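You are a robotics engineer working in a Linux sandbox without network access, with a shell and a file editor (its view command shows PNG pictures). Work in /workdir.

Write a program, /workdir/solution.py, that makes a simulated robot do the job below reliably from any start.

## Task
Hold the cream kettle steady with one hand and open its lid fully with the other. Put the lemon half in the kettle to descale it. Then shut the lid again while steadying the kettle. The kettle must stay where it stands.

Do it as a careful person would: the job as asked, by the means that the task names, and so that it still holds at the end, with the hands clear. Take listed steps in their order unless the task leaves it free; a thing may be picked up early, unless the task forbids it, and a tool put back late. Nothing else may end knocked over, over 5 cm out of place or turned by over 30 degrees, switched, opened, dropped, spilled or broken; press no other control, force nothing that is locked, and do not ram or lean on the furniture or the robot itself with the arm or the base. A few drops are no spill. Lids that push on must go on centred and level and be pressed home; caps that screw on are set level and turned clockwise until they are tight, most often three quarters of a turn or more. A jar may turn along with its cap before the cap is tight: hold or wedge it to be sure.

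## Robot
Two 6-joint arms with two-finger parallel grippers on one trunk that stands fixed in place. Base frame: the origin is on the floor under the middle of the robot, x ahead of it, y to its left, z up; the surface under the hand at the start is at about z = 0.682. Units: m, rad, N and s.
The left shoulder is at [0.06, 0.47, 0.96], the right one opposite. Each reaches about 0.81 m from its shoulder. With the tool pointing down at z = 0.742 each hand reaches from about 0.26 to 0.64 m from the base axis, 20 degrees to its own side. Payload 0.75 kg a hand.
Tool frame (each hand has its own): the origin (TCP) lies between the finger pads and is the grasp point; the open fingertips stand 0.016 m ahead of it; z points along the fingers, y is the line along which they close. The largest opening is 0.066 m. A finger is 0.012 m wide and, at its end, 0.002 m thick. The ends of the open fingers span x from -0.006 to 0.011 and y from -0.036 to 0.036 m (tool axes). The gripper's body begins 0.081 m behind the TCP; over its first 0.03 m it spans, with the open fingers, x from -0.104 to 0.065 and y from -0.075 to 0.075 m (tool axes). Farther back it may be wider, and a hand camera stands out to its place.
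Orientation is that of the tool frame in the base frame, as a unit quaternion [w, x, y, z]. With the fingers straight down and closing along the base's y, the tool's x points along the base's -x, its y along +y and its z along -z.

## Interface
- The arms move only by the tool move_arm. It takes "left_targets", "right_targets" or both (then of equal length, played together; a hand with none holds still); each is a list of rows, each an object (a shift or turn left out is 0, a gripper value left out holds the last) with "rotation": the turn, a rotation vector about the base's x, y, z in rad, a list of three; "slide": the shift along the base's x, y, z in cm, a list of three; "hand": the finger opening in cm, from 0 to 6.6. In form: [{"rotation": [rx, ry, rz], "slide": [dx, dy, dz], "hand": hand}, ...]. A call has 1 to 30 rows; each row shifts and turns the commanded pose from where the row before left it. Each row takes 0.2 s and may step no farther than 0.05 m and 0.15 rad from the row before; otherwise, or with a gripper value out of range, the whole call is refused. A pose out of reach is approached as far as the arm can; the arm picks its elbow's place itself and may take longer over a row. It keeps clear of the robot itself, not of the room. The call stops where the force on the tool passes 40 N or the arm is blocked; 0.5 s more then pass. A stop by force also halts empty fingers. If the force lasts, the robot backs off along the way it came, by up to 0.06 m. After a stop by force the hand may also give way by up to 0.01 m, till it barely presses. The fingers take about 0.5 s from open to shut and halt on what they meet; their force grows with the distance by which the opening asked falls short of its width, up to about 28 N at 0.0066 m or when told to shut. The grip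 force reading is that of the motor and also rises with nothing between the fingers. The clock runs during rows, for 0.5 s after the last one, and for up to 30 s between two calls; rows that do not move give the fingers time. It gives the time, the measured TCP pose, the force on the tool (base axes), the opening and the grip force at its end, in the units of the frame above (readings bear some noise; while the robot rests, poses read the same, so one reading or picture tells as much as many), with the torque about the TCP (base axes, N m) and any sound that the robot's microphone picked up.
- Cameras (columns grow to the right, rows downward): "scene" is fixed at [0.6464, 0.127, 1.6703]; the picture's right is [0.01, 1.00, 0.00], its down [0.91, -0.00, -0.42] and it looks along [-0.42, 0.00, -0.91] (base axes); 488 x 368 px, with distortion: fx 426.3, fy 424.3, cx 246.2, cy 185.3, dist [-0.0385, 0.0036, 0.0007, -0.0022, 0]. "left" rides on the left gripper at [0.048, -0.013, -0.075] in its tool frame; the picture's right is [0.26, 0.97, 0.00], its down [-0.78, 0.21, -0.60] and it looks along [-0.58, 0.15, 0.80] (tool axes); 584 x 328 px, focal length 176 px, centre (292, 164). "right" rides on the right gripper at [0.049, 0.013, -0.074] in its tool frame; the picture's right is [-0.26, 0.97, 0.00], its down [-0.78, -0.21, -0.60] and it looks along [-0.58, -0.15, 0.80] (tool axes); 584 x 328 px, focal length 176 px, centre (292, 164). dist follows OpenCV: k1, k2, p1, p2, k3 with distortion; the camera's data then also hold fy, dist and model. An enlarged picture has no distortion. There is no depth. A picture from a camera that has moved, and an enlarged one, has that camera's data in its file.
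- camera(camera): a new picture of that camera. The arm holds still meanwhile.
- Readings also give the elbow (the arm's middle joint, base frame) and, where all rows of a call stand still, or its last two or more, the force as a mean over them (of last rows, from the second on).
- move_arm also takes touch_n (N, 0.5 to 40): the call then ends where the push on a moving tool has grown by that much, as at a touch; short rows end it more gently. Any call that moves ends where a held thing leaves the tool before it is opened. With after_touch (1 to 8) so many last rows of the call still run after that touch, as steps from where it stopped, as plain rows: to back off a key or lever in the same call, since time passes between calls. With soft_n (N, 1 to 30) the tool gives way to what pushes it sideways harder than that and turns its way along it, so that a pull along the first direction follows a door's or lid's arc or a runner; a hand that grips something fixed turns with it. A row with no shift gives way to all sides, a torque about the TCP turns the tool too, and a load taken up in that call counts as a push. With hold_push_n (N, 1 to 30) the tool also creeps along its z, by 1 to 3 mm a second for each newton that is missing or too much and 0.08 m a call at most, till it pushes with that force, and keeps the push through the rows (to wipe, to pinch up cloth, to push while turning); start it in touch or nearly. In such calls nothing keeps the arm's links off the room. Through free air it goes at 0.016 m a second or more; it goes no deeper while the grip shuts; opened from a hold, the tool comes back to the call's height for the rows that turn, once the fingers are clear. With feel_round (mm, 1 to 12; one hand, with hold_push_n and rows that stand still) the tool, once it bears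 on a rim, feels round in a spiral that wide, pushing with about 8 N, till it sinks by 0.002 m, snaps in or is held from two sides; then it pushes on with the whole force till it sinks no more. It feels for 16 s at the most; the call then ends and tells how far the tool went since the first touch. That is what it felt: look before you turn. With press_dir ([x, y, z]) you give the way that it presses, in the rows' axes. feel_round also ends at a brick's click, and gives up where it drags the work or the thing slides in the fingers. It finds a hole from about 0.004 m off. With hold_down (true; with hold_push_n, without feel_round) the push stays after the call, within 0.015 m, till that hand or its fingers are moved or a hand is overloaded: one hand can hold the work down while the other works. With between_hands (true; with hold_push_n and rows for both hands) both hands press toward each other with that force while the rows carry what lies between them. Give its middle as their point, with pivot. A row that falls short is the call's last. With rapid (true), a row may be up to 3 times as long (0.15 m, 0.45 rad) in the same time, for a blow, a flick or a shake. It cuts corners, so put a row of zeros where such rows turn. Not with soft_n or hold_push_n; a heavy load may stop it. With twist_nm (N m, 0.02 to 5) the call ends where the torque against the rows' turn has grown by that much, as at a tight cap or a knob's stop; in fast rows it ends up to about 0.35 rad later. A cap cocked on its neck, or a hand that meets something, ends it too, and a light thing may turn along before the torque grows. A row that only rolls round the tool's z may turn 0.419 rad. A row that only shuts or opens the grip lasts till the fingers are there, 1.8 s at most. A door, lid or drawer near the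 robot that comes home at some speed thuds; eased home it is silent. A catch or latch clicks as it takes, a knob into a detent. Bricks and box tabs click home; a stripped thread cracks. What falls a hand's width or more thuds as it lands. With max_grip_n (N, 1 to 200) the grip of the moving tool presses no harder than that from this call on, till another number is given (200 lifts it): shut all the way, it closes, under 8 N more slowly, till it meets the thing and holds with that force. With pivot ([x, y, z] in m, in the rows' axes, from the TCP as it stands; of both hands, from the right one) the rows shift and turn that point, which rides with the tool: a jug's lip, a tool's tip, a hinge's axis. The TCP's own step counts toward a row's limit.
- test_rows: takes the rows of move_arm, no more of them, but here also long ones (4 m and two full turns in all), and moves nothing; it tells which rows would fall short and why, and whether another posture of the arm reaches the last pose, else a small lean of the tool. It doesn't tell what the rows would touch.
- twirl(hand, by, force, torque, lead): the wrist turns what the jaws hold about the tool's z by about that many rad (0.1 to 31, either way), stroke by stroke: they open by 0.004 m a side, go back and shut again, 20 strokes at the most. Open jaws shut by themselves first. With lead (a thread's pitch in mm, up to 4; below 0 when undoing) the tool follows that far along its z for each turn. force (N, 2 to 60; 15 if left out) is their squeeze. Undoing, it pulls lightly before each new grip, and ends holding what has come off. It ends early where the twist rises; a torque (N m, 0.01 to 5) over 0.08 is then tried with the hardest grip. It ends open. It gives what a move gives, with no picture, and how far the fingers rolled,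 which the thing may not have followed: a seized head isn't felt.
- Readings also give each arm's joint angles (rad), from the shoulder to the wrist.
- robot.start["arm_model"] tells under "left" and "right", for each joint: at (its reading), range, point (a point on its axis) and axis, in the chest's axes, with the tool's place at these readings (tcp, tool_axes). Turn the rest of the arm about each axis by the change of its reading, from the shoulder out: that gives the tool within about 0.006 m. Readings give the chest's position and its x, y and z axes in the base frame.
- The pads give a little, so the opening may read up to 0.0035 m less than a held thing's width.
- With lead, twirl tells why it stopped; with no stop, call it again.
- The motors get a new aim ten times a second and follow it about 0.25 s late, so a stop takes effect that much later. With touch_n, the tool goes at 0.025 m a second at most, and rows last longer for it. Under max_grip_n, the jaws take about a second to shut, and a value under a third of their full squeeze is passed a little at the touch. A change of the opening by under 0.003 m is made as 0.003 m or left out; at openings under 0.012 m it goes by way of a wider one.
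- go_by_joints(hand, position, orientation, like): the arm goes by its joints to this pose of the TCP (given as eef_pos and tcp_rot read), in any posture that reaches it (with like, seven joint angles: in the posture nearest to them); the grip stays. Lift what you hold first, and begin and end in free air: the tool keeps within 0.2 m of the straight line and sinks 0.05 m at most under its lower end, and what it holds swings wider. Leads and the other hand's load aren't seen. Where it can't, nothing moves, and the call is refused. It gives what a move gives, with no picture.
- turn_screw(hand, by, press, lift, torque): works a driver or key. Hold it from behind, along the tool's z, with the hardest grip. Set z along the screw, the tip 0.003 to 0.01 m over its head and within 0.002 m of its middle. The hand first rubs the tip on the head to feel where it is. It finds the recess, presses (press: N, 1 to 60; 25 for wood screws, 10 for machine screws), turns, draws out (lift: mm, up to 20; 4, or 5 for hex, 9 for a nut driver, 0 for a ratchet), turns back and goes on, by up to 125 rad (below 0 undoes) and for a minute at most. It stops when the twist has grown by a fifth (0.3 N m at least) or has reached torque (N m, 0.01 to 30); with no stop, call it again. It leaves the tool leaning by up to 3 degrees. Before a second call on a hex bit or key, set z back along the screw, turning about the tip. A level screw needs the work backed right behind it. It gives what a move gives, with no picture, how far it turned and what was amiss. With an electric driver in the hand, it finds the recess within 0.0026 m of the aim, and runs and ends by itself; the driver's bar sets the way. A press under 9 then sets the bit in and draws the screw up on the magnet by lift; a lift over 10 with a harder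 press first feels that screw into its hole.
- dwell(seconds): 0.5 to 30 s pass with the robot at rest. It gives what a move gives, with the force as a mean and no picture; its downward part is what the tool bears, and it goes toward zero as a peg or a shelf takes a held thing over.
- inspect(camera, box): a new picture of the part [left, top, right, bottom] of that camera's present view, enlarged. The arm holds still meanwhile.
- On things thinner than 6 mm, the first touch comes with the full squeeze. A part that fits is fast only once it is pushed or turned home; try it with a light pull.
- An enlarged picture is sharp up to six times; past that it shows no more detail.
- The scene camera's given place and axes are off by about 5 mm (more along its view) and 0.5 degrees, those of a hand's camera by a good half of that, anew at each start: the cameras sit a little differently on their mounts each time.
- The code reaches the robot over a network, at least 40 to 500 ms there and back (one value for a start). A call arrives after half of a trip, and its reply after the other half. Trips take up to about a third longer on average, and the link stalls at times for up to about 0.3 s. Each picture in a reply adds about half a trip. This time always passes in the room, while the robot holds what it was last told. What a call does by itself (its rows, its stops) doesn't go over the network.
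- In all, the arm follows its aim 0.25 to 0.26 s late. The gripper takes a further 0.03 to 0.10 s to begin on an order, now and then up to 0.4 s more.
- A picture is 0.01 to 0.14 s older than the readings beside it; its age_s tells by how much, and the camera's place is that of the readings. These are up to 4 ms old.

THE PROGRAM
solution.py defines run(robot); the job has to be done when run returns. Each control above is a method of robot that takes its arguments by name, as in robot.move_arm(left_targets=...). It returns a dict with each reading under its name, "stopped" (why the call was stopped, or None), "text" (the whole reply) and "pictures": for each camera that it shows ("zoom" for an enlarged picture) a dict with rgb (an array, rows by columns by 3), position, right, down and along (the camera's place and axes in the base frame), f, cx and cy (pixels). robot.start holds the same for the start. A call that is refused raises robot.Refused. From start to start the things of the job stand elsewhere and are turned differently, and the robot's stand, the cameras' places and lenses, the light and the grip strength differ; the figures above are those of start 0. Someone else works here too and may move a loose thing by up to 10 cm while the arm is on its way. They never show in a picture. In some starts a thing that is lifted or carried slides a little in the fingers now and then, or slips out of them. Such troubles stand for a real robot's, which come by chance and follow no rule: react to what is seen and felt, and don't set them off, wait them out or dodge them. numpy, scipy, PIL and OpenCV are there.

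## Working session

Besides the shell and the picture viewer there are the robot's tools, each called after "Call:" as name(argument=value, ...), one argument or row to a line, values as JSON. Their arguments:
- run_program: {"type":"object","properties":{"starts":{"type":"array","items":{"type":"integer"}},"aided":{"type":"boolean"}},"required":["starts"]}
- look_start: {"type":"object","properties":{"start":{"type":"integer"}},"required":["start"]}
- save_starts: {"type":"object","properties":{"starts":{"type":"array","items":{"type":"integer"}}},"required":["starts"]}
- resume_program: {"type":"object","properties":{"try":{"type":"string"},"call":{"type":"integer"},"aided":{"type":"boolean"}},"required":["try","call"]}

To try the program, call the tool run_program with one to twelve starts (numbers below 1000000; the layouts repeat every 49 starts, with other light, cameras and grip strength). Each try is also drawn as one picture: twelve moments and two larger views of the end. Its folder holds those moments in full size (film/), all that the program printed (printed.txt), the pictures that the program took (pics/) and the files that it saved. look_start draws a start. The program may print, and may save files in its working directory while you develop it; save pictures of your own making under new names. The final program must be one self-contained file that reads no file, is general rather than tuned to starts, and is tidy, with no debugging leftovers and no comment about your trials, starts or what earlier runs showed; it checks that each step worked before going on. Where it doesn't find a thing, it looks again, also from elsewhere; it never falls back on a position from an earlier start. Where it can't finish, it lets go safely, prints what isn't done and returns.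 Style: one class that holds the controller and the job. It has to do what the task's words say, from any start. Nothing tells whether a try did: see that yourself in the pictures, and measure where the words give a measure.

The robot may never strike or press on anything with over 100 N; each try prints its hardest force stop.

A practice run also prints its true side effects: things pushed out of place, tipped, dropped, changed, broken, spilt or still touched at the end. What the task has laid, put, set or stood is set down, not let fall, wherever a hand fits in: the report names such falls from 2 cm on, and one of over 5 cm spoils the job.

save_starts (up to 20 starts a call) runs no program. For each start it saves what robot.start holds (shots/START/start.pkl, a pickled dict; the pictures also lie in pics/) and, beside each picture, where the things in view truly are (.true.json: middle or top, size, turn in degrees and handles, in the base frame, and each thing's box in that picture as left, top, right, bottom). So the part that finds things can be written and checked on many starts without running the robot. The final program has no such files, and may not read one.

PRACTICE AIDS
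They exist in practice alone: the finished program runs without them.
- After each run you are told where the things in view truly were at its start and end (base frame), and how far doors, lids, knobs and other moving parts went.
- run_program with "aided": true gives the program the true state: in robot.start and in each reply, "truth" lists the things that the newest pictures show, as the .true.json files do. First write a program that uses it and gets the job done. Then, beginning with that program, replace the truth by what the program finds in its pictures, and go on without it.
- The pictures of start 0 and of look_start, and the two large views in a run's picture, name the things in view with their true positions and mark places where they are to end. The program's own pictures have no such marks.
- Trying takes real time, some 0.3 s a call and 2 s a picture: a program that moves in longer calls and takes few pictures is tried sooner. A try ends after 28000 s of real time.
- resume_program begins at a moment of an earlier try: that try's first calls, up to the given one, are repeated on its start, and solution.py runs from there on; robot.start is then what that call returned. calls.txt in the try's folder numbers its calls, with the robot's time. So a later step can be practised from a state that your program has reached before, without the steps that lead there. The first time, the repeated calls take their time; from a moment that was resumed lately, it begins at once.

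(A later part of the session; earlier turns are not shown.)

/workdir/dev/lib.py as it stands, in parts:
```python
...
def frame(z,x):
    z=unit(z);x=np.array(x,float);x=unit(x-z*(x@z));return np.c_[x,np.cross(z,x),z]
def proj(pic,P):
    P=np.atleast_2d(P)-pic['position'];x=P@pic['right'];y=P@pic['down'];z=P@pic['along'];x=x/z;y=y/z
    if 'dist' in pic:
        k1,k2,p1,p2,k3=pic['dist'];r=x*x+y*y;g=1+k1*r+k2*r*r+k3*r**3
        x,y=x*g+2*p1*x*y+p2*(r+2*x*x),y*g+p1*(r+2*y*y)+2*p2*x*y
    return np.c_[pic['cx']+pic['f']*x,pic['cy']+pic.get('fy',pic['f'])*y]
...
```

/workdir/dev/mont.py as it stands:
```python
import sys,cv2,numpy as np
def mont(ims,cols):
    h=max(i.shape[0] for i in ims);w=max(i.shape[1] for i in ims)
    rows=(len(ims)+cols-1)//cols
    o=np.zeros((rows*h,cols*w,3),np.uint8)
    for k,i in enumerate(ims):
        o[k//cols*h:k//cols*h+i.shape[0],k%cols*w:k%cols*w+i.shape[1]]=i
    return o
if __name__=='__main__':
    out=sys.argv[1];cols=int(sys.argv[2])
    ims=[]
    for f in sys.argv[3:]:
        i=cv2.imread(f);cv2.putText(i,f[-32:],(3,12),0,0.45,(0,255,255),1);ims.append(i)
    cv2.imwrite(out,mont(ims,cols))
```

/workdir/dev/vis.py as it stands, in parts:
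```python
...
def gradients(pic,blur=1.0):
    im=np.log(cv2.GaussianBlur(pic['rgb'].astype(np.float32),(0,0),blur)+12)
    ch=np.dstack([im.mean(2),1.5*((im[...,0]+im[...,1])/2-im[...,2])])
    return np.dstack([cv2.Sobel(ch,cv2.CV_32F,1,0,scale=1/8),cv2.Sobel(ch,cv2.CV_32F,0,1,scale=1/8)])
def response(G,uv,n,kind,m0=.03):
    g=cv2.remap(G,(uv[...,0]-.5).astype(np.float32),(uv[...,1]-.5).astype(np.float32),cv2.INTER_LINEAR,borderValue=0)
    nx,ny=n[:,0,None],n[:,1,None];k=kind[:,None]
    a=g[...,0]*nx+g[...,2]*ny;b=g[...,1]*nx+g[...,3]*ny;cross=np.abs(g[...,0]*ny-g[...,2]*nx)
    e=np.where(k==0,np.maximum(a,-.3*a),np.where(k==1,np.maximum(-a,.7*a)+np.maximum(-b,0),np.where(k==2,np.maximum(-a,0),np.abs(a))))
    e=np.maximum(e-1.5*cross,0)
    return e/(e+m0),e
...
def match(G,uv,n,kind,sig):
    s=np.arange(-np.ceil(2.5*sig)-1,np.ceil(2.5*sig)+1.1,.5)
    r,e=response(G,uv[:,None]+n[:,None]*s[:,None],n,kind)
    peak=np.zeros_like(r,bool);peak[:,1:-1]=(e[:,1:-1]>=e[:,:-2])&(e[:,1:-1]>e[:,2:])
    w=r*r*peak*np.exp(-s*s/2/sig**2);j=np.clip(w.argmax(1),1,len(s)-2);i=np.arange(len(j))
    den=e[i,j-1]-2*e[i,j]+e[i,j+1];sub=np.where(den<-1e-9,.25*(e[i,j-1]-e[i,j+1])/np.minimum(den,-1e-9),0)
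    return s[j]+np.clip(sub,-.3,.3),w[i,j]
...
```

View /workdir/dev/m1.png

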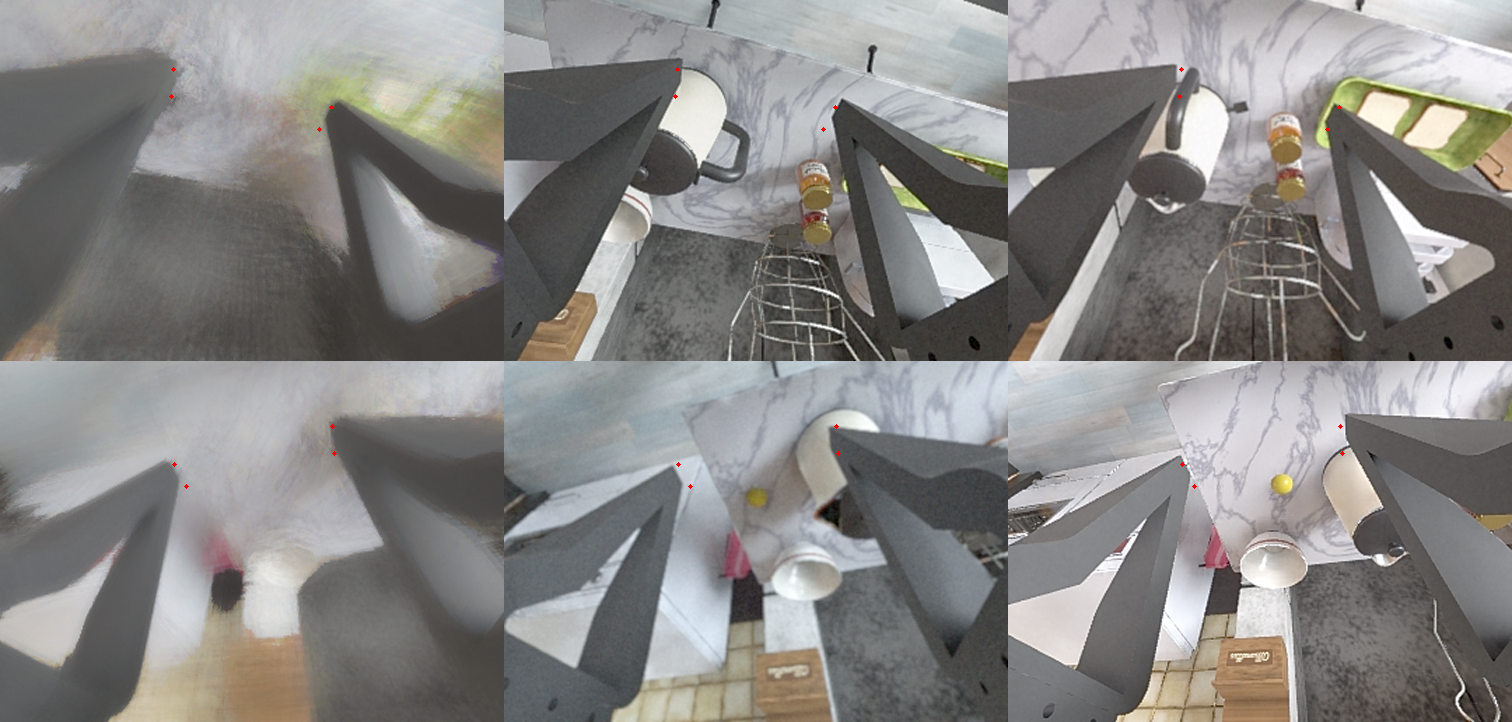

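```bash
mkdir -p /workdir/src; cd /workdir; cat > src/a_geometry.py <<'EOF'
"""Steady a kettle, open its lid, put a lemon half in it and shut the lid again.

One hand holds the kettle's handle. The other swings the lid by its knob or, where it cannot reach
behind the open lid, frees the catch by the knob and lifts the lid from below with one finger.
Outline models matched to the pictures give the places of the things and the errors of the arms.

Kettle axes: the origin is on the counter under the middle of the body, x points to the handle,
y runs along the hinge and z is up. Units are m, rad and N.
"""
from types import SimpleNamespace

import cv2
import numpy as np
from scipy.spatial.distance import cdist
from scipy.spatial.transform import Rotation

# ---------------------------------------------------------------- the robot

HANDS = ("left", "right")
OTHER = {"left": "right", "right": "left"}
SIDE = {"left": 1.0, "right": -1.0}
SHOULDER = {hand: np.array([0.06, 0.47 * SIDE[hand], 0.96]) for hand in HANDS}
UPPER_ARM = np.array([0.06, 0.0, 0.3])
FOREARM, TOOL = 0.3, 0.2
JOINT_LOW = np.array([-3.054, -1.815, 0.035, -3.054, -1.833, -3.054])
JOINT_HIGH = np.array([3.054, 1.222, 3.107, 3.054, 2.199, 3.054])
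STIFFNESS = np.array([110.0, 145.0, 200.0, 40.0, 40.0, 10.0])  # N m / rad
PLAY = np.array([0.004, 0.017, 0.011, 0.004, 0.006, 0.006])  # how far friction lets a joint lag
WIDE = 0.066
FINGERTIP = 0.015
COUNTER = 0.682
CLUTTER_TOP, CLUTTER_BACK = 0.79, 0.72  # the arms keep above and in front of the other things
BOARD_FRONT, BOARD_TOP = 0.18, 0.833  # the board that carries the arms
X, Y, Z = np.eye(3)

# Balls that fill a finger from its tip back, as x, y beyond the pad, z and radius in tool axes.
FINGER_BALLS = np.array(
    [[0.001, 0.002, 0.011, 0.005]]
    + [[side * x, y, z, radius] for x, y, z, radius in (
        (0.006, 0.004, 0.0, 0.005), (0.010, 0.007, -0.015, 0.007),
        (0.013, 0.011, -0.032, 0.011), (0.016, 0.015, -0.055, 0.017)) for side in (1, -1)])
PALM_BALLS = np.array(
    [[x, y, -0.089, 0.021] for x in (-0.014, 0.014) for y in (-0.06, -0.03, 0.0, 0.03, 0.06)]
    + [[0.05, y, -0.086, 0.021] for y in (-0.014, 0.014)]
    + [[-0.008, y, -0.12, 0.035] for y in (-0.015, 0.015)]
    + [[-0.055, 0.0, -0.112, 0.028], [-0.083, 0.0, -0.112, 0.032], [0.0, 0.0, -0.16, 0.04]])
BALL_RADII = np.r_[np.repeat(FINGER_BALLS[:, 3], 2), PALM_BALLS[:, 3], np.full(9, 0.047)]
TIP_BALLS = 10  # so many balls at the head of the list make up the ends of the two fingers

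# ---------------------------------------------------------------- the things

BODY_HEIGHTS = np.array([0.0134, 0.05, 0.11, 0.1915])
BODY_RADII = np.array([0.0775, 0.0769, 0.0664, 0.0598])
RIM_RADIUS, RIM_TOP = 0.0576, 0.196
LID_RADIUS, LID_FRONT, LID_BOTTOM, LID_TOP = 0.0584, -0.047, 0.189, 0.204
HINGE = np.array([0.0615, 0.0, 0.199])
KNOB, KNOB_RADIUS = np.array([-0.0129, 0.0, 0.2235]), 0.0118
SPOUT = np.array([-0.064, 0.0, 0.183])
SWITCH = np.array([0.05, -0.087, 0.022])
HANDLE_RADIUS = 0.0108
HANDLE_KNOTS = np.array([[0.055, 0.1758], [0.08, 0.1795], [0.1048, 0.1781], [0.1132, 0.173],
                         [0.1182, 0.1647], [0.122, 0.1412], [0.1251, 0.0896], [0.1211, 0.0575],
                         [0.1135, 0.0485], [0.1015, 0.0441], [0.07, 0.0394]])
AJAR, OPEN = np.radians(2.9), np.radians(82.0)  # resting on the catch; against the stop
LEMON_RADIUS = 0.0265


class Setback(Exception):
    pass


# ---------------------------------------------------------------- geometry

def unit(vectors):
    vectors = np.asarray(vectors, float)
    return vectors / np.maximum(np.linalg.norm(vectors, axis=-1, keepdims=True), 1e-12)


def spin(axis, angle):
    """Rotation matrices about the x, y or z axis (0, 1, 2) for an array of angles."""
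    angle = np.asarray(angle, float)
    a, b = (axis + 1) % 3, (axis + 2) % 3
    turn = np.zeros(angle.shape + (3, 3))
    turn[..., axis, axis] = 1.0
    turn[..., a, a] = turn[..., b, b] = np.cos(angle)
    turn[..., b, a] = np.sin(angle)
    turn[..., a, b] = -np.sin(angle)
    return turn


def turned(turn, vectors):
    return (turn @ np.asarray(vectors, float)[..., None])[..., 0]


def turn_between(start, end):
    return Rotation.from_matrix(end @ start.T).as_rotvec()


def resample(curve, count):
    """Evenly spaced points along a polyline."""
    length = np.r_[0.0, np.cumsum(np.linalg.norm(np.diff(curve, axis=0), axis=1))]
    at = np.linspace(0.0, length[-1], count)
    return np.stack([np.interp(at, length, column) for column in curve.T], axis=1)


HANDLE = resample(np.insert(HANDLE_KNOTS, 1, 0.0, axis=1), 46)
HANDLE_TANGENTS = unit(np.gradient(HANDLE, axis=0))


def swung(points, angle):
    """Where points of the shut lid lie when the lid is open by this angle."""
    return HINGE + turned(spin(1, angle), points - HINGE)


def tool_turn(azimuth, elevation, flip, across=Z):
    """The tool's axes when it comes from this direction and closes at right angles to `across`."""
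    z = -np.stack(np.broadcast_arrays(np.cos(elevation) * np.cos(azimuth),
                                      np.cos(elevation) * np.sin(azimuth), np.sin(elevation)), -1)
    y = unit(np.cross(across, z)) * np.asarray(flip)[..., None]
    return np.stack([np.cross(y, z), y, z], axis=-1)


def grid(*axes):
    return [values.ravel() for values in np.meshgrid(*axes, indexing="ij")]


# ---------------------------------------------------------------- kinematics

def forward(hand, joints):
    """The TCP, the tool's axes, the elbow and the wrist for joint vectors."""
    waist, shoulder, elbow, roll, pitch, twist = np.moveaxis(joints, -1, 0)
    turn = spin(2, waist) @ spin(1, shoulder)
    elbow_at = SHOULDER[hand] + turn @ UPPER_ARM
    turn = turn @ spin(1, elbow)
    wrist_at = elbow_at + FOREARM * turn[..., 2]
    turn = turn @ spin(2, roll) @ spin(1, pitch) @ spin(2, twist)
    return wrist_at + TOOL * turn[..., 2], turn, elbow_at, wrist_at


def inverse(hand, position, turn, bend):
    """Joint vectors for tool poses, the wrist bent to this side (1 or -1); NaN out of reach."""
    wrist = position - TOOL * turn[..., 2] - SHOULDER[hand]
    upper, crook = np.linalg.norm(UPPER_ARM), np.arctan2(UPPER_ARM[0], UPPER_ARM[2])
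    cosine = ((wrist ** 2).sum(-1) - upper ** 2 - FOREARM ** 2) / (2 * upper * FOREARM)
    fold = np.arccos(np.where(np.abs(cosine) <= 1, cosine, np.nan))
    waist = np.arctan2(wrist[..., 1], wrist[..., 0])
    lean = (np.arctan2(np.hypot(wrist[..., 0], wrist[..., 1]), wrist[..., 2])
            - np.arctan2(FOREARM * np.sin(fold), upper + FOREARM * np.cos(fold)))
    rest = np.swapaxes(spin(2, waist) @ spin(1, lean + fold), -1, -2) @ turn
    return np.stack([waist, lean - crook, fold + crook,
                     np.arctan2(bend * rest[..., 1, 2], bend * rest[..., 0, 2]),
                     bend * np.arccos(np.clip(rest[..., 2, 2], -1, 1)),
                     np.arctan2(bend * rest[..., 2, 1], -bend * rest[..., 2, 0])], axis=-1)


def jacobian(hand, joints):
    """How the TCP moves with each joint."""
    moved = forward(hand, joints + 1e-6 * np.eye(6))[0]
    return (moved - forward(hand, joints)[0]).T / 1e-6


def limit_room(joints):
    return np.minimum(joints - JOINT_LOW, JOINT_HIGH - joints).min(-1)


# ---------------------------------------------------------------- clearances

def arm_balls(hand, joints, gap):
    """Centres of the balls (see BALL_RADII) that fill the gripper and the arm."""
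    position, turn, elbow, wrist = forward(hand, joints)
    sides = np.tile([1.0, -1.0], len(FINGER_BALLS))[:, None]
    fingers = np.repeat(FINGER_BALLS[:, :3], 2, axis=0) * (X + Z + sides * Y)
    fingers = fingers + sides * Y * np.broadcast_to(gap, joints.shape[:-1])[..., None, None] / 2
    palm = np.broadcast_to(PALM_BALLS[:, :3], joints.shape[:-1] + (len(PALM_BALLS), 3))
    gripper = np.concatenate([fingers, palm], -2) @ np.swapaxes(turn, -1, -2) + position[..., None, :]
    links = [wrist + (elbow - wrist) * share for share in np.linspace(0.0, 1.0, 7)]
    links += [elbow + (SHOULDER[hand] - elbow) * share for share in (0.25, 0.5)]
    return np.concatenate([gripper, np.stack(links, -2)], -2)


def kettle_distance(points, lid):
    """Distance from points in kettle axes to the kettle with its lid at this angle."""
    radius, height = np.hypot(points[..., 0], points[..., 1]), points[..., 2]
    wall = np.hypot(radius - np.interp(height, BODY_HEIGHTS, BODY_RADII),
                    np.maximum(height - RIM_TOP, 0.0))
    shut = swung(points, -np.asarray(lid))
    beside = np.maximum(np.hypot(shut[..., 0], shut[..., 1]) - LID_RADIUS, LID_FRONT - shut[..., 0])
    beyond = np.maximum(shut[..., 2] - LID_TOP, LID_BOTTOM - shut[..., 2])
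    disc = np.hypot(np.maximum(beside, 0.0), np.maximum(beyond, 0.0))
    handle = cdist(points.reshape(-1, 3), HANDLE[::2]).min(1).reshape(radius.shape) - HANDLE_RADIUS
    return np.min([wall, disc, handle, np.linalg.norm(shut - KNOB, axis=-1) - KNOB_RADIUS,
                   np.linalg.norm(points - SPOUT, axis=-1) - 0.014,
                   np.linalg.norm(points - SWITCH, axis=-1) - 0.045], axis=0)


def room_distance(points):
    """Distance to the counter, the robot's board and the space left to the other things."""
    x, y, z = np.moveaxis(points, -1, 0)
    board = np.hypot(np.maximum(x - BOARD_FRONT, 0.0), np.maximum(z - BOARD_TOP, 0.0))
    outside = np.maximum(np.minimum(0.17 - y, 0.63 - x), 0.0)
    clutter = np.hypot(outside, np.maximum(z - CLUTTER_TOP, 0.0))
    return np.min([z - COUNTER, board, clutter, CLUTTER_BACK - x], axis=0)


def clearance(balls, radii, kettle, lid):
    """The least room round each set of balls; `kettle` is its x, y and yaw."""
    local = (balls - [kettle[0], kettle[1], COUNTER]) @ spin(2, kettle[2])
    room = np.minimum(kettle_distance(local, np.asarray(lid)[..., None]), room_distance(balls))
    return (room - radii).min(-1)


def room_between(balls, others):
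    """The least room between sets of balls of one arm and one set of the other."""
    gaps = (cdist(balls.reshape(-1, 3), others) - BALL_RADII).min(1)
    return (gaps.reshape(-1, len(BALL_RADII)) - BALL_RADII).min()


def shortfall(value, wanted, scale):
    return (np.maximum(wanted - value, 0.0) / scale) ** 2


EOF
cat > src/b_planner.py <<'EOF'
# ---------------------------------------------------------------- grips

STANDOFF = 0.09
HANDLE_GAP, KNOB_GAP = 0.05, 0.05
DROP_POINT = np.array([-0.01, 0.0, RIM_TOP])

# The lifting finger's way as lid angle, distance from the hinge, and opening of the fingers.
LIFT_WAY = np.array([[1.0, 0.101, WIDE], [12.0, 0.097, WIDE], [25.0, 0.094, WIDE],
                     [45.0, 0.084, WIDE], [65.0, 0.08, WIDE], [84.0, 0.08, WIDE]])
LOWER_WAY = np.array([[74.0, 0.066, WIDE], [74.0, 0.066, 0.04], [55.0, 0.068, 0.04],
                      [40.0, 0.08, WIDE], [25.0, 0.094, WIDE], [12.0, 0.098, WIDE], [2.0, 0.103, WIDE]])
SLOT = np.array([-0.053, 0.0, 0.2])  # between the rim and the lid's front edge, behind the spout


def to_base(kettle, position, turn):
    """Poses in kettle axes as poses in the base frame."""
    yaw = spin(2, kettle[2])
    return position @ yaw.T + [kettle[0], kettle[1], COUNTER], yaw @ turn


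def backed(position, turn, distance):
    return position - np.asarray(distance)[..., None] * turn[..., 2], turn


def handle_pose(grip):
    turn = tool_turn(grip["azimuth"], grip["elevation"], grip["flip"], HANDLE_TANGENTS[grip["at"]])
    return backed(HANDLE[grip["at"]], turn, -0.003)


def knob_pose(grip, lid):
    """The tool on the knob; it turns with the lid by the share `follow`, the rest slips in the pads."""
    slip = (1 - grip["follow"]) * grip["sweep"] / 2
    normal = turned(spin(1, slip), Z)
    turn = spin(1, grip["follow"] * lid) @ tool_turn(grip["azimuth"], grip["elevation"], grip["flip"], normal)
    return backed(swung(KNOB, lid), turn, 0.005)


def finger_pose(grip, tip, gap, lid):
    """The tool with one finger above the other and the lower one's tip at this point."""
    elevation = grip["elevation"] - grip["dip"] * np.clip(lid / OPEN * 2, 0.0, 1.0)
    level = tool_turn(grip["azimuth"], elevation, np.ones_like(elevation))
    lower = turned(level, FINGERTIP * Z + np.asarray(gap)[..., None] / 2 * X)
    return tip - lower, level @ spin(2, grip["flip"] * np.pi / 2)


def way_pose(grip, way):
    lid = np.radians(way[:, 0])
    tip = swung(HINGE - way[:, 1:2] * X + (LID_BOTTOM - HINGE[2]) * Z, lid)
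    return finger_pose(grip, tip, way[:, 2], lid)


def lemon_pose(grip, lemon):
    """The tool with its fingertips just above the counter on both sides of the lemon."""
    turn = tool_turn(grip["azimuth"], grip["elevation"], grip["flip"])
    height = COUNTER + 0.003 + 0.008 * np.cos(grip["elevation"])
    tip = np.stack(np.broadcast_arrays(lemon[0], lemon[1], height), -1)
    return tip - (0.009 * unit(turn[..., 2] * (X + Y))) * -1 - FINGERTIP * turn[..., 2], turn


def drop_pose(grip):
    turn = tool_turn(grip["azimuth"], grip["elevation"], grip["flip"])
    return DROP_POINT + np.asarray(grip["height"])[..., None] * Z - 0.004 * turn[..., 2], turn


# ---------------------------------------------------------------- planning

def candidates(**axes):
    """Every combination of these values, as columns that broadcast along a track."""
    return {name: values[:, None] for name, values in zip(axes, grid(*axes.values()))}


def joined(*poses):
    """Poses of all candidates, one after the other along the track."""
    shapes = [np.broadcast_shapes(position.shape[:-1], turn.shape[:-2]) for position, turn in poses]
    return (np.concatenate([np.broadcast_to(p, s + (3,)) for (p, _), s in zip(poses, shapes)], 1),
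            np.concatenate([np.broadcast_to(t, s + (3, 3)) for (_, t), s in zip(poses, shapes)], 1))


def rank(hand, grips, track, gaps, lids, kettle, dislike, touching=0, keep=200):
    """The grips whose track the arm can follow clear of everything, best first."""
    dislike = np.broadcast_to(dislike, (len(track[0]), 1))[:, 0]
    joints = np.concatenate([inverse(hand, *track, bend) for bend in (1, -1)])
    stretch = np.linalg.norm(track[0] - TOOL * track[1][..., 2] - SHOULDER[hand], axis=-1).max(1)
    stretch, dislike = np.tile(stretch, 2), np.tile(dislike, 2)
    room, bent = limit_room(joints).min(1), np.abs(joints[..., 4]).min(1)
    smooth = np.abs(np.diff(joints, axis=1)).max((1, 2)) < 1.2
    cost = (dislike + shortfall(-stretch, -0.51, 0.03) + shortfall(room, 0.45, 0.25)
            + shortfall(bent, 0.55, 0.2) + 0.03 * np.abs(joints[:, 0, [3, 5]]).sum(1))
    usable = np.flatnonzero(smooth & (stretch < 0.58) & (room > 0.12) & (bent > 0.22))
    usable = usable[np.argsort(cost[usable])[:4 * keep]]
    balls = arm_balls(hand, joints[usable], gaps)
    room = clearance(balls[..., touching:, :], BALL_RADII[touching:], kettle, lids).min(1, initial=1.0)
    cost = cost[usable] + shortfall(room, 0.012, 0.007)
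    return [SimpleNamespace(hand=hand, cost=cost[k], joints=joints[usable[k]], balls=balls[k],
                            grip={name: column[usable[k] % len(column), 0] for name, column in grips.items()})
            for k in np.argsort(cost) if room[k] > 0.001][:keep]


def around(step):
    return np.radians(np.arange(0.0, 360.0, step))


def handle_plans(hand, kettle):
    grips = candidates(at=np.array([7, 10, 13, 16, 19, 22]), azimuth=around(15),
                       elevation=np.radians([0, 12, 24, 36, 48, 60, 75]), flip=np.array([1, -1]))
    pose = handle_pose(grips)
    slant = np.abs((pose[1][..., 2] * HANDLE_TANGENTS[grips["at"]]).sum(-1))
    track = joined(backed(*pose, STANDOFF), backed(*pose, 0.04), pose, pose)
    dislike = shortfall(-slant, -0.4, 0.25) + 100 * (slant > 0.8) + 0.3 * (grips["flip"] < 0)
    return rank(hand, grips, track, HANDLE_GAP, np.array([0.0, 0.0, 0.0, OPEN]), kettle, dislike, 2, 400)


def knob_plans(hand, kettle, sweep):
    """Grips on the knob that take the lid from shut to the angle `sweep`."""
    whole = sweep == OPEN
    grips = candidates(azimuth=around(12), elevation=np.radians([22, 30, 38, 46, 55, 65, 78]),
                       follow=np.array([0.0, 0.2, 0.4, 0.6, 0.8, 1.0] if whole else [0.0]),
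                       flip=np.array([1, -1]), sweep=np.array([sweep]))
    lids = np.linspace(0.0, sweep, 7 if whole else 2)
    swing = knob_pose(grips, lids)
    track = joined(backed(*knob_pose(grips, lids[:1]), STANDOFF), swing,
                   backed(*knob_pose(grips, lids[-1:]), STANDOFF - 0.02))
    normals = turned(spin(1, lids), Z)
    skew = np.abs((swing[1][..., 1] * normals).sum(-1)).max(1, keepdims=True)
    rise = -(swing[1][..., 2] * normals).sum(-1).max(1, keepdims=True)
    dislike = (skew / 0.25) ** 2 + shortfall(rise, 0.5, 0.2) + 100 * ((skew > 0.45) | (rise < 0.25))
    return rank(hand, grips, track, KNOB_GAP, np.r_[0.0, lids, sweep], kettle, dislike, 6)


def finger_plans(hand, kettle):
    """Postures in which one finger gets under the lid's front edge and lifts it."""
    grips = candidates(azimuth=np.radians(np.arange(140, 221, 5)), elevation=np.radians([38, 42, 46, 50, 55]),
                       dip=np.radians([0, 8, 16, 24]), flip=np.array([1, -1]))
    entry = finger_pose(grips, SLOT, np.array([WIDE]), np.zeros(1))
    track = joined(backed(*entry, STANDOFF), entry, way_pose(grips, LIFT_WAY), way_pose(grips, LOWER_WAY[:3]))
    lids = np.radians(np.r_[3.0, 3.0, LIFT_WAY[:, 0], 82.0, 78.0, 55.0])
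    gaps = np.r_[WIDE, WIDE, LIFT_WAY[:, 2], LOWER_WAY[:3, 2]]
    dislike = (((grips["azimuth"] - np.pi) / 0.35) ** 2 + shortfall(grips["elevation"], 0.87, 0.14)
               + shortfall(grips["elevation"] - grips["dip"], 0.65, 0.2))
    return rank(hand, grips, track, gaps, lids, kettle, dislike, TIP_BALLS + 4)


def best_beside(plans, other):
    """The best of these plans that stays clear of the other arm's balls, with its cost there."""
    best, least = None, np.inf
    for plan in plans:
        if plan.cost >= least:
            break
        room = room_between(plan.balls, other)
        cost = plan.cost + shortfall(room, 0.035, 0.015)
        if room > 0.008 and cost < least:
            best, least = plan, cost
    return best, least


def plan_lid(kettle):
    """Which hand holds the handle and how, and how the other one works the lid."""
    best = SimpleNamespace(cost=50.0, hold=None)
    for holder in HANDS:
        opener = OTHER[holder]
        ways = ([knob_plans(opener, kettle, OPEN)],
                [knob_plans(opener, kettle, 0.2), finger_plans(opener, kettle)])
        for hold in handle_plans(holder, kettle):
            for way in ways:
                cost = hold.cost + 3.0 * (len(way) - 1)
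                if not all(way) or cost + sum(plans[0].cost for plans in way) >= best.cost:
                    continue
                chosen, costs = zip(*[best_beside(plans, hold.balls[-1]) for plans in way])
                if cost + sum(costs) < best.cost:
                    best = SimpleNamespace(cost=cost + sum(costs), hold=hold, knob=chosen[0],
                                           finger=chosen[1] if len(way) > 1 else None)
    return best if best.hold else None


def pick_plans(hand, kettle, lemon):
    grips = candidates(azimuth=around(10), elevation=np.radians([44, 50, 57, 65, 75, 85]), flip=np.array([1, -1]))
    pose = lemon_pose(grips, lemon)
    track = joined(backed(*pose, STANDOFF + 0.02), backed(*pose, 0.05), pose, (pose[0] + 0.06 * Z, pose[1]))
    dislike = shortfall(grips["elevation"], 1.1, 0.35) + 0.5 * (grips["flip"] < 0)
    return rank(hand, grips, track, WIDE, OPEN, kettle, dislike, TIP_BALLS)


def drop_plans(hand, kettle):
    grips = candidates(azimuth=around(10), elevation=np.radians([10, 20, 30, 40, 50, 60, 72]),
                       height=np.array([-0.012, 0.0, 0.012, 0.024, 0.036]), flip=np.array([1, -1]))
    position, turn = drop_pose(grips)
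    track = joined(backed(position + 0.05 * Z, turn, 0.07), (position + 0.05 * Z, turn), (position, turn))
    dislike = ((grips["height"] + 0.012) / 0.025) ** 2 + 0.5 * (grips["flip"] < 0)
    return rank(hand, grips, to_base(kettle, *track), WIDE, OPEN, kettle, dislike)


EOF
python3 - <<'EOF'
s=open('/workdir/src/b_planner.py').read()
s=s.replace("return rank(hand, grips, track, HANDLE_GAP,","return rank(hand, grips, to_base(kettle, *track), HANDLE_GAP,").replace("return rank(hand, grips, track, KNOB_GAP,","return rank(hand, grips, to_base(kettle, *track), KNOB_GAP,").replace("return rank(hand, grips, track, gaps,","return rank(hand, grips, to_base(kettle, *track), gaps,")
s=s.replace("return tip - (0.009 * unit(turn[..., 2] * (X + Y))) * -1 - FINGERTIP * turn[..., 2], turn","return tip + 0.012 * turn[..., 2] * (X + Y) - FINGERTIP * turn[..., 2], turn")
open('/workdir/src/b_planner.py','w').write(s)
EOF
cat > dev/layouts.py <<'EOF'
import json,numpy as np
def layout(s):
    th={}
    for c in ['left','right','scene']:
        for t in json.load(open(f'/workdir/shots/{s}/pics/000_{c}.true.json'))['things']: th.setdefault(t['name'],t)
    k=th['kettle'];yaw=np.radians(k['yaw']);A=np.array(k['centre'][:2])-.0315*np.array([np.cos(yaw),np.sin(yaw)])
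    return np.r_[A,yaw],np.array(th['lemon half']['centre'][:2])
EOF
cat > dev/plans.py <<'EOF'
import sys,time;sys.path.insert(0,'/workdir/dev')
from layouts import layout
exec(open('/workdir/src/a_geometry.py').read()+open('/workdir/src/b_planner.py').read())
def g(p):
    if p is None: return '-'
    d=np.linalg.norm(forward(p.hand,p.joints)[3]-SHOULDER[p.hand],axis=1).max()
    return p.hand[0].upper()+'%.1f['%p.cost+','.join(f'{np.degrees(v):.0f}' if k in('azimuth','elevation','dip') else f'{v:g}' for k,v in p.grip.items() if k!='sweep')+']%.0f'%(d*1000)
L=sorted(range(49),key=lambda s:layout(s)[0][2]) if len(sys.argv)<2 else map(int,sys.argv[1:])
for s in L:
    k,l=layout(s);t=time.time();P=plan_lid(k);t=time.time()-t;o=f'{s} {np.degrees(k[2]):.0f} '
    if P: o+=f'{P.cost:.1f} H {g(P.hold)} K {g(P.knob)} F {g(P.finger)}'
    for h in HANDS:
        a=pick_plans(h,k,l);b=drop_plans(h,k);o+=' |%s %s %s'%(h[0],'%.1f'%a[0].cost if a else '-','%.1f'%b[0].cost if b else '-')
        if P and h==P.knob.hand: o+=' (%.1f %.1f)'%(best_beside(a,P.hold.balls[-1])[1],best_beside(b,P.hold.balls[-1])[1])
    print(o,flush=True)
print(t)
EOF
python3 dev/plans.py
```

```text
21 -163 0.5 H R0.4[13,30,12,1]498 K L0.1[0,55,0,-1]500 F - |l - 1.9 (inf 1.9) |r 2.2 -
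18 -155 0.4 H R0.3[19,15,24,1]488 K L0.1[0,38,0,1]517 F - |l - 1.2 (inf 1.2) |r 0.0 -
22 -154 0.2 H R0.1[16,60,24,1]477 K L0.1[0,65,0,-1]505 F - |l - 1.0 (inf 1.0) |r 2.7 -
0 -147 0.2 H R0.1[19,45,24,1]459 K L0.1[240,55,1,1]454 F - |l - 1.0 (inf 1.0) |r 1.0 -
15 -124 0.2 H R0.1[16,45,24,1]465 K L0.1[216,30,1,-1]495 F - |l - 0.8 (inf 0.8) |r 0.2 -
37 -97 1.2 H R0.7[16,345,12,1]506 K L0.5[264,22,1,1]492 F - |l - 0.6 (inf 0.6) |r 0.1 -
40 -97 0.7 H R0.1[19,0,24,1]434 K L0.6[264,22,1,-1]520 F - |l - 0.5 (inf 0.5) |r 0.6 -
19 -95 6.9 H R0.1[22,0,24,1]421 K L0.3[204,38,0,1]517 F L3.5[200,50,24,-1]546 |l - 1.4 (inf 1.4) |r 0.1 -
29 -93 3.4 H R0.1[13,0,24,1]471 K L0.1[192,55,0,1]503 F L0.3[185,50,16,-1]520 |l 1.3 0.7 (1.9 0.7) |r 0.0 -
34 -90 2.0 H R1.4[16,330,12,1]526 K L0.5[252,22,1,1]470 F - |l - 0.5 (inf 0.5) |r 0.0 -
6 -89 1.7 H R1.4[19,330,12,1]521 K L0.3[252,30,1,1]500 F - |l - 0.5 (inf 0.5) |r 0.2 -
26 -88 0.7 H R0.1[22,345,24,1]451 K L0.5[264,22,1,-1]515 F - |l 2.0 0.5 (inf 0.5) |r 0.1 -
9 -77 6.3 H R3.1[16,300,12,-1]540 K L0.1[192,55,0,1]496 F L0.2[185,50,16,-1]513 |l - 0.6 (inf 0.6) |r 0.1 -
42 -76 3.3 H R0.3[13,330,24,1]510 K L0.0[192,78,0,1]502 F L0.0[180,50,0,-1]487 |l - 0.5 (inf 0.5) |r 0.0 -
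31 -67 3.2 H R0.2[16,315,24,1]478 K L0.0[192,78,0,1]503 F L0.0[180,55,0,-1]501 |l - 0.5 (inf 0.5) |r 0.1 -
4 -53 4.7 H R1.3[16,285,12,-1]518 K L0.0[192,78,0,1]454 F L0.4[170,55,0,-1]454 |l 2.9 0.6 (inf 0.6) |r 0.3 -
27 -48 10.1 H R6.7[7,285,12,1]562 K L0.0[192,78,0,1]487 F L0.3[170,55,0,-1]488 |l - 0.6 (inf 0.6) |r 0.1 -
28 -44 3.6 H R0.1[16,300,24,1]482 K L0.0[180,65,0,1]461 F L0.5[190,55,8,1]490 |l - 0.6 (inf 0.6) |r 0.0 2.0
47 -39 5.8 H R2.0[7,285,12,1]533 K L0.0[180,78,0,1]506 F L0.8[190,55,0,1]504 |l - 0.7 (inf 0.7) |r 0.5 4.8
17 -29 5.6 H R2.4[19,270,12,1]536 K L0.0[168,78,0,1]508 F L0.2[185,55,0,1]507 |l - 0.5 (inf 0.5) |r 0.1 2.7
2 -18  |l - 0.8 |r 0.1 5.9
25 -13  |l 1.6 0.5 |r 0.0 5.2
44 -10 12.1 H R9.0[10,270,24,-1]575 K L0.0[156,65,0,1]412 F L0.0[180,50,0,1]457 |l - 0.5 (inf 0.9) |r 0.6 2.3
20 -5 25.4 H L2.5[10,90,12,1]528 K R3.5[264,22,0,1]548 F R16.4[220,38,24,-1]579 |l - 0.5 |r 0.2 3.9 (0.2 3.9)
14 -4 2.5 H R1.7[19,270,24,1]533 K L0.8[96,22,1,-1]526 F - |l - 0.5 (inf 0.5) |r 0.1 1.0
35 -4  |l 1.1 0.8 |r 0.5 7.1
33 -2 12.2 H R7.9[10,270,24,-1]570 K L0.1[156,46,0,1]497 F L1.2[165,55,24,1]526 |l - 1.0 (inf 1.0) |r 0.1 1.0
11 1 10.3 H L1.1[7,75,24,-1]529 K R0.4[264,30,0,-1]519 F R5.8[210,46,16,-1]561 |l - 0.5 |r 0.2 1.7 (0.2 1.7)
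1 3 10.8 H L2.1[10,90,12,1]517 K R0.6[264,30,0,-1]526 F R5.1[205,46,24,-1]547 |l - 0.5 |r 0.0 1.7 (0.0 1.7)
39 5 13.0 H L0.4[7,75,24,-1]479 K R1.3[264,30,0,1]540 F R8.3[210,42,16,-1]570 |l 2.2 0.5 |r 0.5 2.5 (0.5 2.5)
13 7 7.4 H L1.8[7,75,24,-1]539 K R0.2[204,38,0,1]502 F R2.4[200,50,24,-1]530 |l - 0.6 |r 0.7 1.0 (0.7 1.0)
32 15 11.3 H L0.4[7,75,24,-1]494 K R1.5[204,38,0,1]543 F R6.5[200,46,24,-1]563 |l 0.4 0.5 |r 0.1 2.2 (0.1 2.2)
3 16 20.7 H L2.4[10,90,12,1]524 K R3.8[240,30,0,1]562 F R11.5[200,42,24,-1]578 |l - 0.8 |r 0.1 3.3 (0.1 3.3)
8 22 5.9 H L0.1[10,45,36,1]495 K R0.3[192,38,0,1]520 F R2.6[195,50,24,-1]540 |l - 0.5 |r 0.4 1.2 (0.4 1.2)
45 22 5.4 H L0.4[7,75,24,-1]480 K R0.1[192,46,0,1]517 F R1.9[190,50,24,-1]530 |l - 0.9 |r 0.0 1.1 (0.0 1.1)
46 25 3.2 H L0.1[10,45,36,1]507 K R0.0[204,65,0,1]509 F R0.1[180,50,16,-1]508 |l - 0.9 |r 0.6 0.5 (0.6 0.5)
23 75 8.0 H L0.1[13,330,36,1]493 K R0.5[192,38,0,1]526 F R4.5[185,50,24,1]556 |l - 1.0 |r 0.2 1.5 (0.2 1.5)
16 80 15.6 H L0.1[10,30,48,1]471 K R2.8[132,30,0,1]543 F R9.8[170,42,24,1]578 |l 0.7 2.6 |r 0.1 3.0 (0.1 3.0)
5 84 4.6 H L0.1[10,15,48,1]463 K R0.1[168,46,0,1]512 F R1.4[170,55,24,1]537 |l - - |r 0.6 1.0 (0.6 1.0)
30 97 4.3 H L0.1[13,330,36,1]379 K R0.1[168,46,0,1]507 F R1.2[170,55,24,1]533 |l 3.5 - |r 0.0 1.0 (0.0 1.0)
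10 98 7.1 H L0.1[13,330,36,1]391 K R0.4[168,38,0,1]525 F R3.6[165,50,24,1]550 |l - 2.0 |r 0.5 1.4 (0.5 1.4)
43 98 12.6 H L0.1[13,345,36,1]455 K R1.7[108,30,0,1]544 F R7.7[155,46,24,1]568 |l - - |r 0.1 2.8 (0.1 2.8)
38 101 15.9 H L0.1[13,330,36,1]476 K R2.8[108,30,0,1]555 F R10.0[155,42,24,1]572 |l - - |r 2.2 3.0 (2.2 3.0)
41 106 6.4 H L0.1[13,330,36,1]462 K R0.2[144,46,0,1]518 F R3.2[155,46,16,1]540 |l - - |r 0.1 1.0 (0.1 1.0)
48 139  |l - - |r 0.1 5.0
36 152 4.7 H R4.2[7,75,12,1]554 K L0.3[336,78,0.2,-1]515 F - |l - - (inf inf) |r 1.0 6.2
7 173 0.5 H R0.5[19,90,24,1]472 K L0.0[0,78,0.4,-1]512 F - |l - 2.0 (inf 2.0) |r 0.0 6.2
24 173 0.3 H R0.2[19,90,24,1]443 K L0.0[0,65,0,-1]486 F - |l - 2.0 (inf 2.0) |r 0.1 3.8
12 178 0.6 H R0.1[19,75,24,1]445 K L0.5[288,30,1,1]527 F - |l - - (inf inf) |r 0.5 -
0.7577929496765137
```

```bash
cd /workdir
cat > dev/fing.py <<'EOF'
import pickle,sys
sys.path.insert(0,'dev')
from lib import *
import vis,cv2
from mont import mont
np.set_printoptions(precision=4,suppress=True,linewidth=200)
C0=np.array([.0485,.0125,-.0748]);RT=np.array([-.2568,.9665,0]);DN=np.array([-.7752,-.206,-.5972]);AL=np.cross(RT,DN)
cam=dict(position=C0,right=RT,down=DN,along=AL,f=175.9,cx=292,cy=164)
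def ray(u): return RT*(u[0]-292)/175.9+DN*(u[1]-164)/175.9+AL
def onplane(u,n,d): r=ray(u);return C0+r*(d-n@C0)/(n@r)
data=[]
for s in range(49):
    st=pickle.load(open(f'shots/{s}/start.pkl','rb'))
    for h in('left','right'):
        im=st['pictures'][h]['rgb'];data.append(im[:,::-1].copy() if h=='left' else im)
G=[vis.gradients(dict(rgb=i),.8) for i in data]
# segments: (u0,u1,finger sign,outer?)
seg=[[(228,143.5),(140,185),-1,1],[(238.5,158),(222,250),-1,0],[(358,111),(460,106),1,1],[(355,143),(402,232),1,0],[(351,116),(352,134),1,0]]
def model(seg):
    P=[];N=[];I=[]
    for k,(a,b,s,o) in enumerate(seg):
        n=np.array([0,s,.42*o]);d=.033+o*(.002+.42*.015);A,B=onplane(a,n,d),onplane(b,n,d);t=np.linspace(0,1,14 if k<4 else 5)
        uv=np.array(a)+t[:,None]*(np.array(b)-a);P+=[onplane(u,n,d) for u in uv];m=unit([b[1]-a[1],a[0]-b[0]]);ins=np.array([200,200] if s<0 else [420,160]);m*=np.sign(m@(np.array(a)-ins));N+=[m]*len(t);I+=[(k,x) for x in t]
    return np.array(P),np.array(N),np.array(I)
for it in range(4):
    P,N,I=model(seg);kind=np.zeros(len(P),int);res=[];X=[];Sc=[]
    f=lambda x:proj(cam,(P-C0-x[:3])@Rot.from_rotvec(x[3:]).as_matrix()+C0)
    J=np.stack([((f(1e-5*e)-f(0*e))*N).sum(1)/1e-5 for e in np.eye(6)],1);pr=np.array([.003]*3+[.005]*3)
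    for g in G:
        c=np.array(np.meshgrid(*[np.linspace(-.007,.007,11)]*3)).reshape(3,-1).T;S=vis.response(g,proj(cam,(P[:,None]-c).reshape(-1,3)).reshape(len(P),-1,2),N,kind)[0].mean(0)
        x=np.r_[c[S.argmax()],0,0,0]
        for sig in(3,2,1.5,1,1):
            d,w=vis.match(g,f(x),N,kind,sig);x+=np.linalg.solve(J.T@(J*w[:,None])+np.diag(1/pr**2),J.T@(w*d)-x/pr**2)
        X.append(x);res.append(np.where(w>.3,d+((f(x)-f(0*x))*N).sum(1),np.nan));Sc.append(w.mean())
    X=np.array(X);m=np.nanmean(res,0);print(it,X.mean(0),X.std(0),np.percentile(Sc,[0,10,50]))
    for k in range(len(seg)):
        j=I[:,0]==k;c=np.polyfit(I[j,1],m[j],1);n=N[j][0];seg[k][0]=tuple(np.array(seg[k][0])+n*c[1]);seg[k][1]=tuple(np.array(seg[k][1])+n*(c[0]+c[1]))
P,N,I=model(seg)
for k in range(len(seg)): print(P[I[:,0]==k][[0,-1]].ravel())
pickle.dump((seg,X),open('dev/fing.pkl','wb'))
ims=[]
for i in np.r_[np.argsort(Sc)[[0,1]],np.argsort(Sc)[[-1,-2]]]:
    im=cv2.resize((255*(data[i][80:260,180:440,::-1]/255.)**.6).astype(np.uint8),None,fx=3,fy=3,interpolation=cv2.INTER_CUBIC);x=X[i]
    F=lambda Q:(proj(cam,(Q-C0-x[:3])@Rot.from_rotvec(x[3:]).as_matrix()+C0)-[180,80])*3
    for u in F(P): cv2.circle(im,(int(u[0]),int(u[1])),2,(0,0,255),-1)
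    for u in F(np.array([[a,s*.033,z] for s in(1,-1) for a in(-.006,0,.006) for z in(.016,.011)])): cv2.circle(im,(int(u[0]),int(u[1])),2,(0,255,0),-1)
    ims.append(im)
cv2.imwrite('dev/m1.png',mont(ims,2))
EOF
python3 dev/fing.py
```

```text
0 [ 0.0003  0.0001  0.0026  0.0032  0.0001 -0.0015] [0.0025 0.0019 0.0036 0.002  0.0013 0.0023] [0.2769 0.3217 0.3892]
1 [ 0.0002 -0.0006  0.0008  0.0016 -0.0038 -0.0065] [0.0021 0.0015 0.0024 0.0023 0.0016 0.003 ] [0.4106 0.4897 0.5733]
2 [ 0.0003  0.0001 -0.0005  0.0006 -0.0016 -0.0011] [0.0021 0.0014 0.0022 0.0022 0.0013 0.0025] [0.4855 0.5354 0.612 ]
3 [ 0.0002 -0.0001 -0.0003 -0.0012  0.0001 -0.0013] [0.0021 0.0014 0.0022 0.0018 0.0013 0.0025] [0.472  0.5289 0.6052]
[ 0.0094 -0.0359  0.0129  0.0179 -0.0531 -0.0281]
[-0.001  -0.033   0.0109 -0.0112 -0.033  -0.0389]
[ 0.0096  0.0364  0.0116  0.0179  0.053  -0.0279]
[-0.0018  0.033   0.0021 -0.0063  0.033  -0.0443]
[0.0043 0.033  0.0203 0.0008 0.033  0.0063]
```

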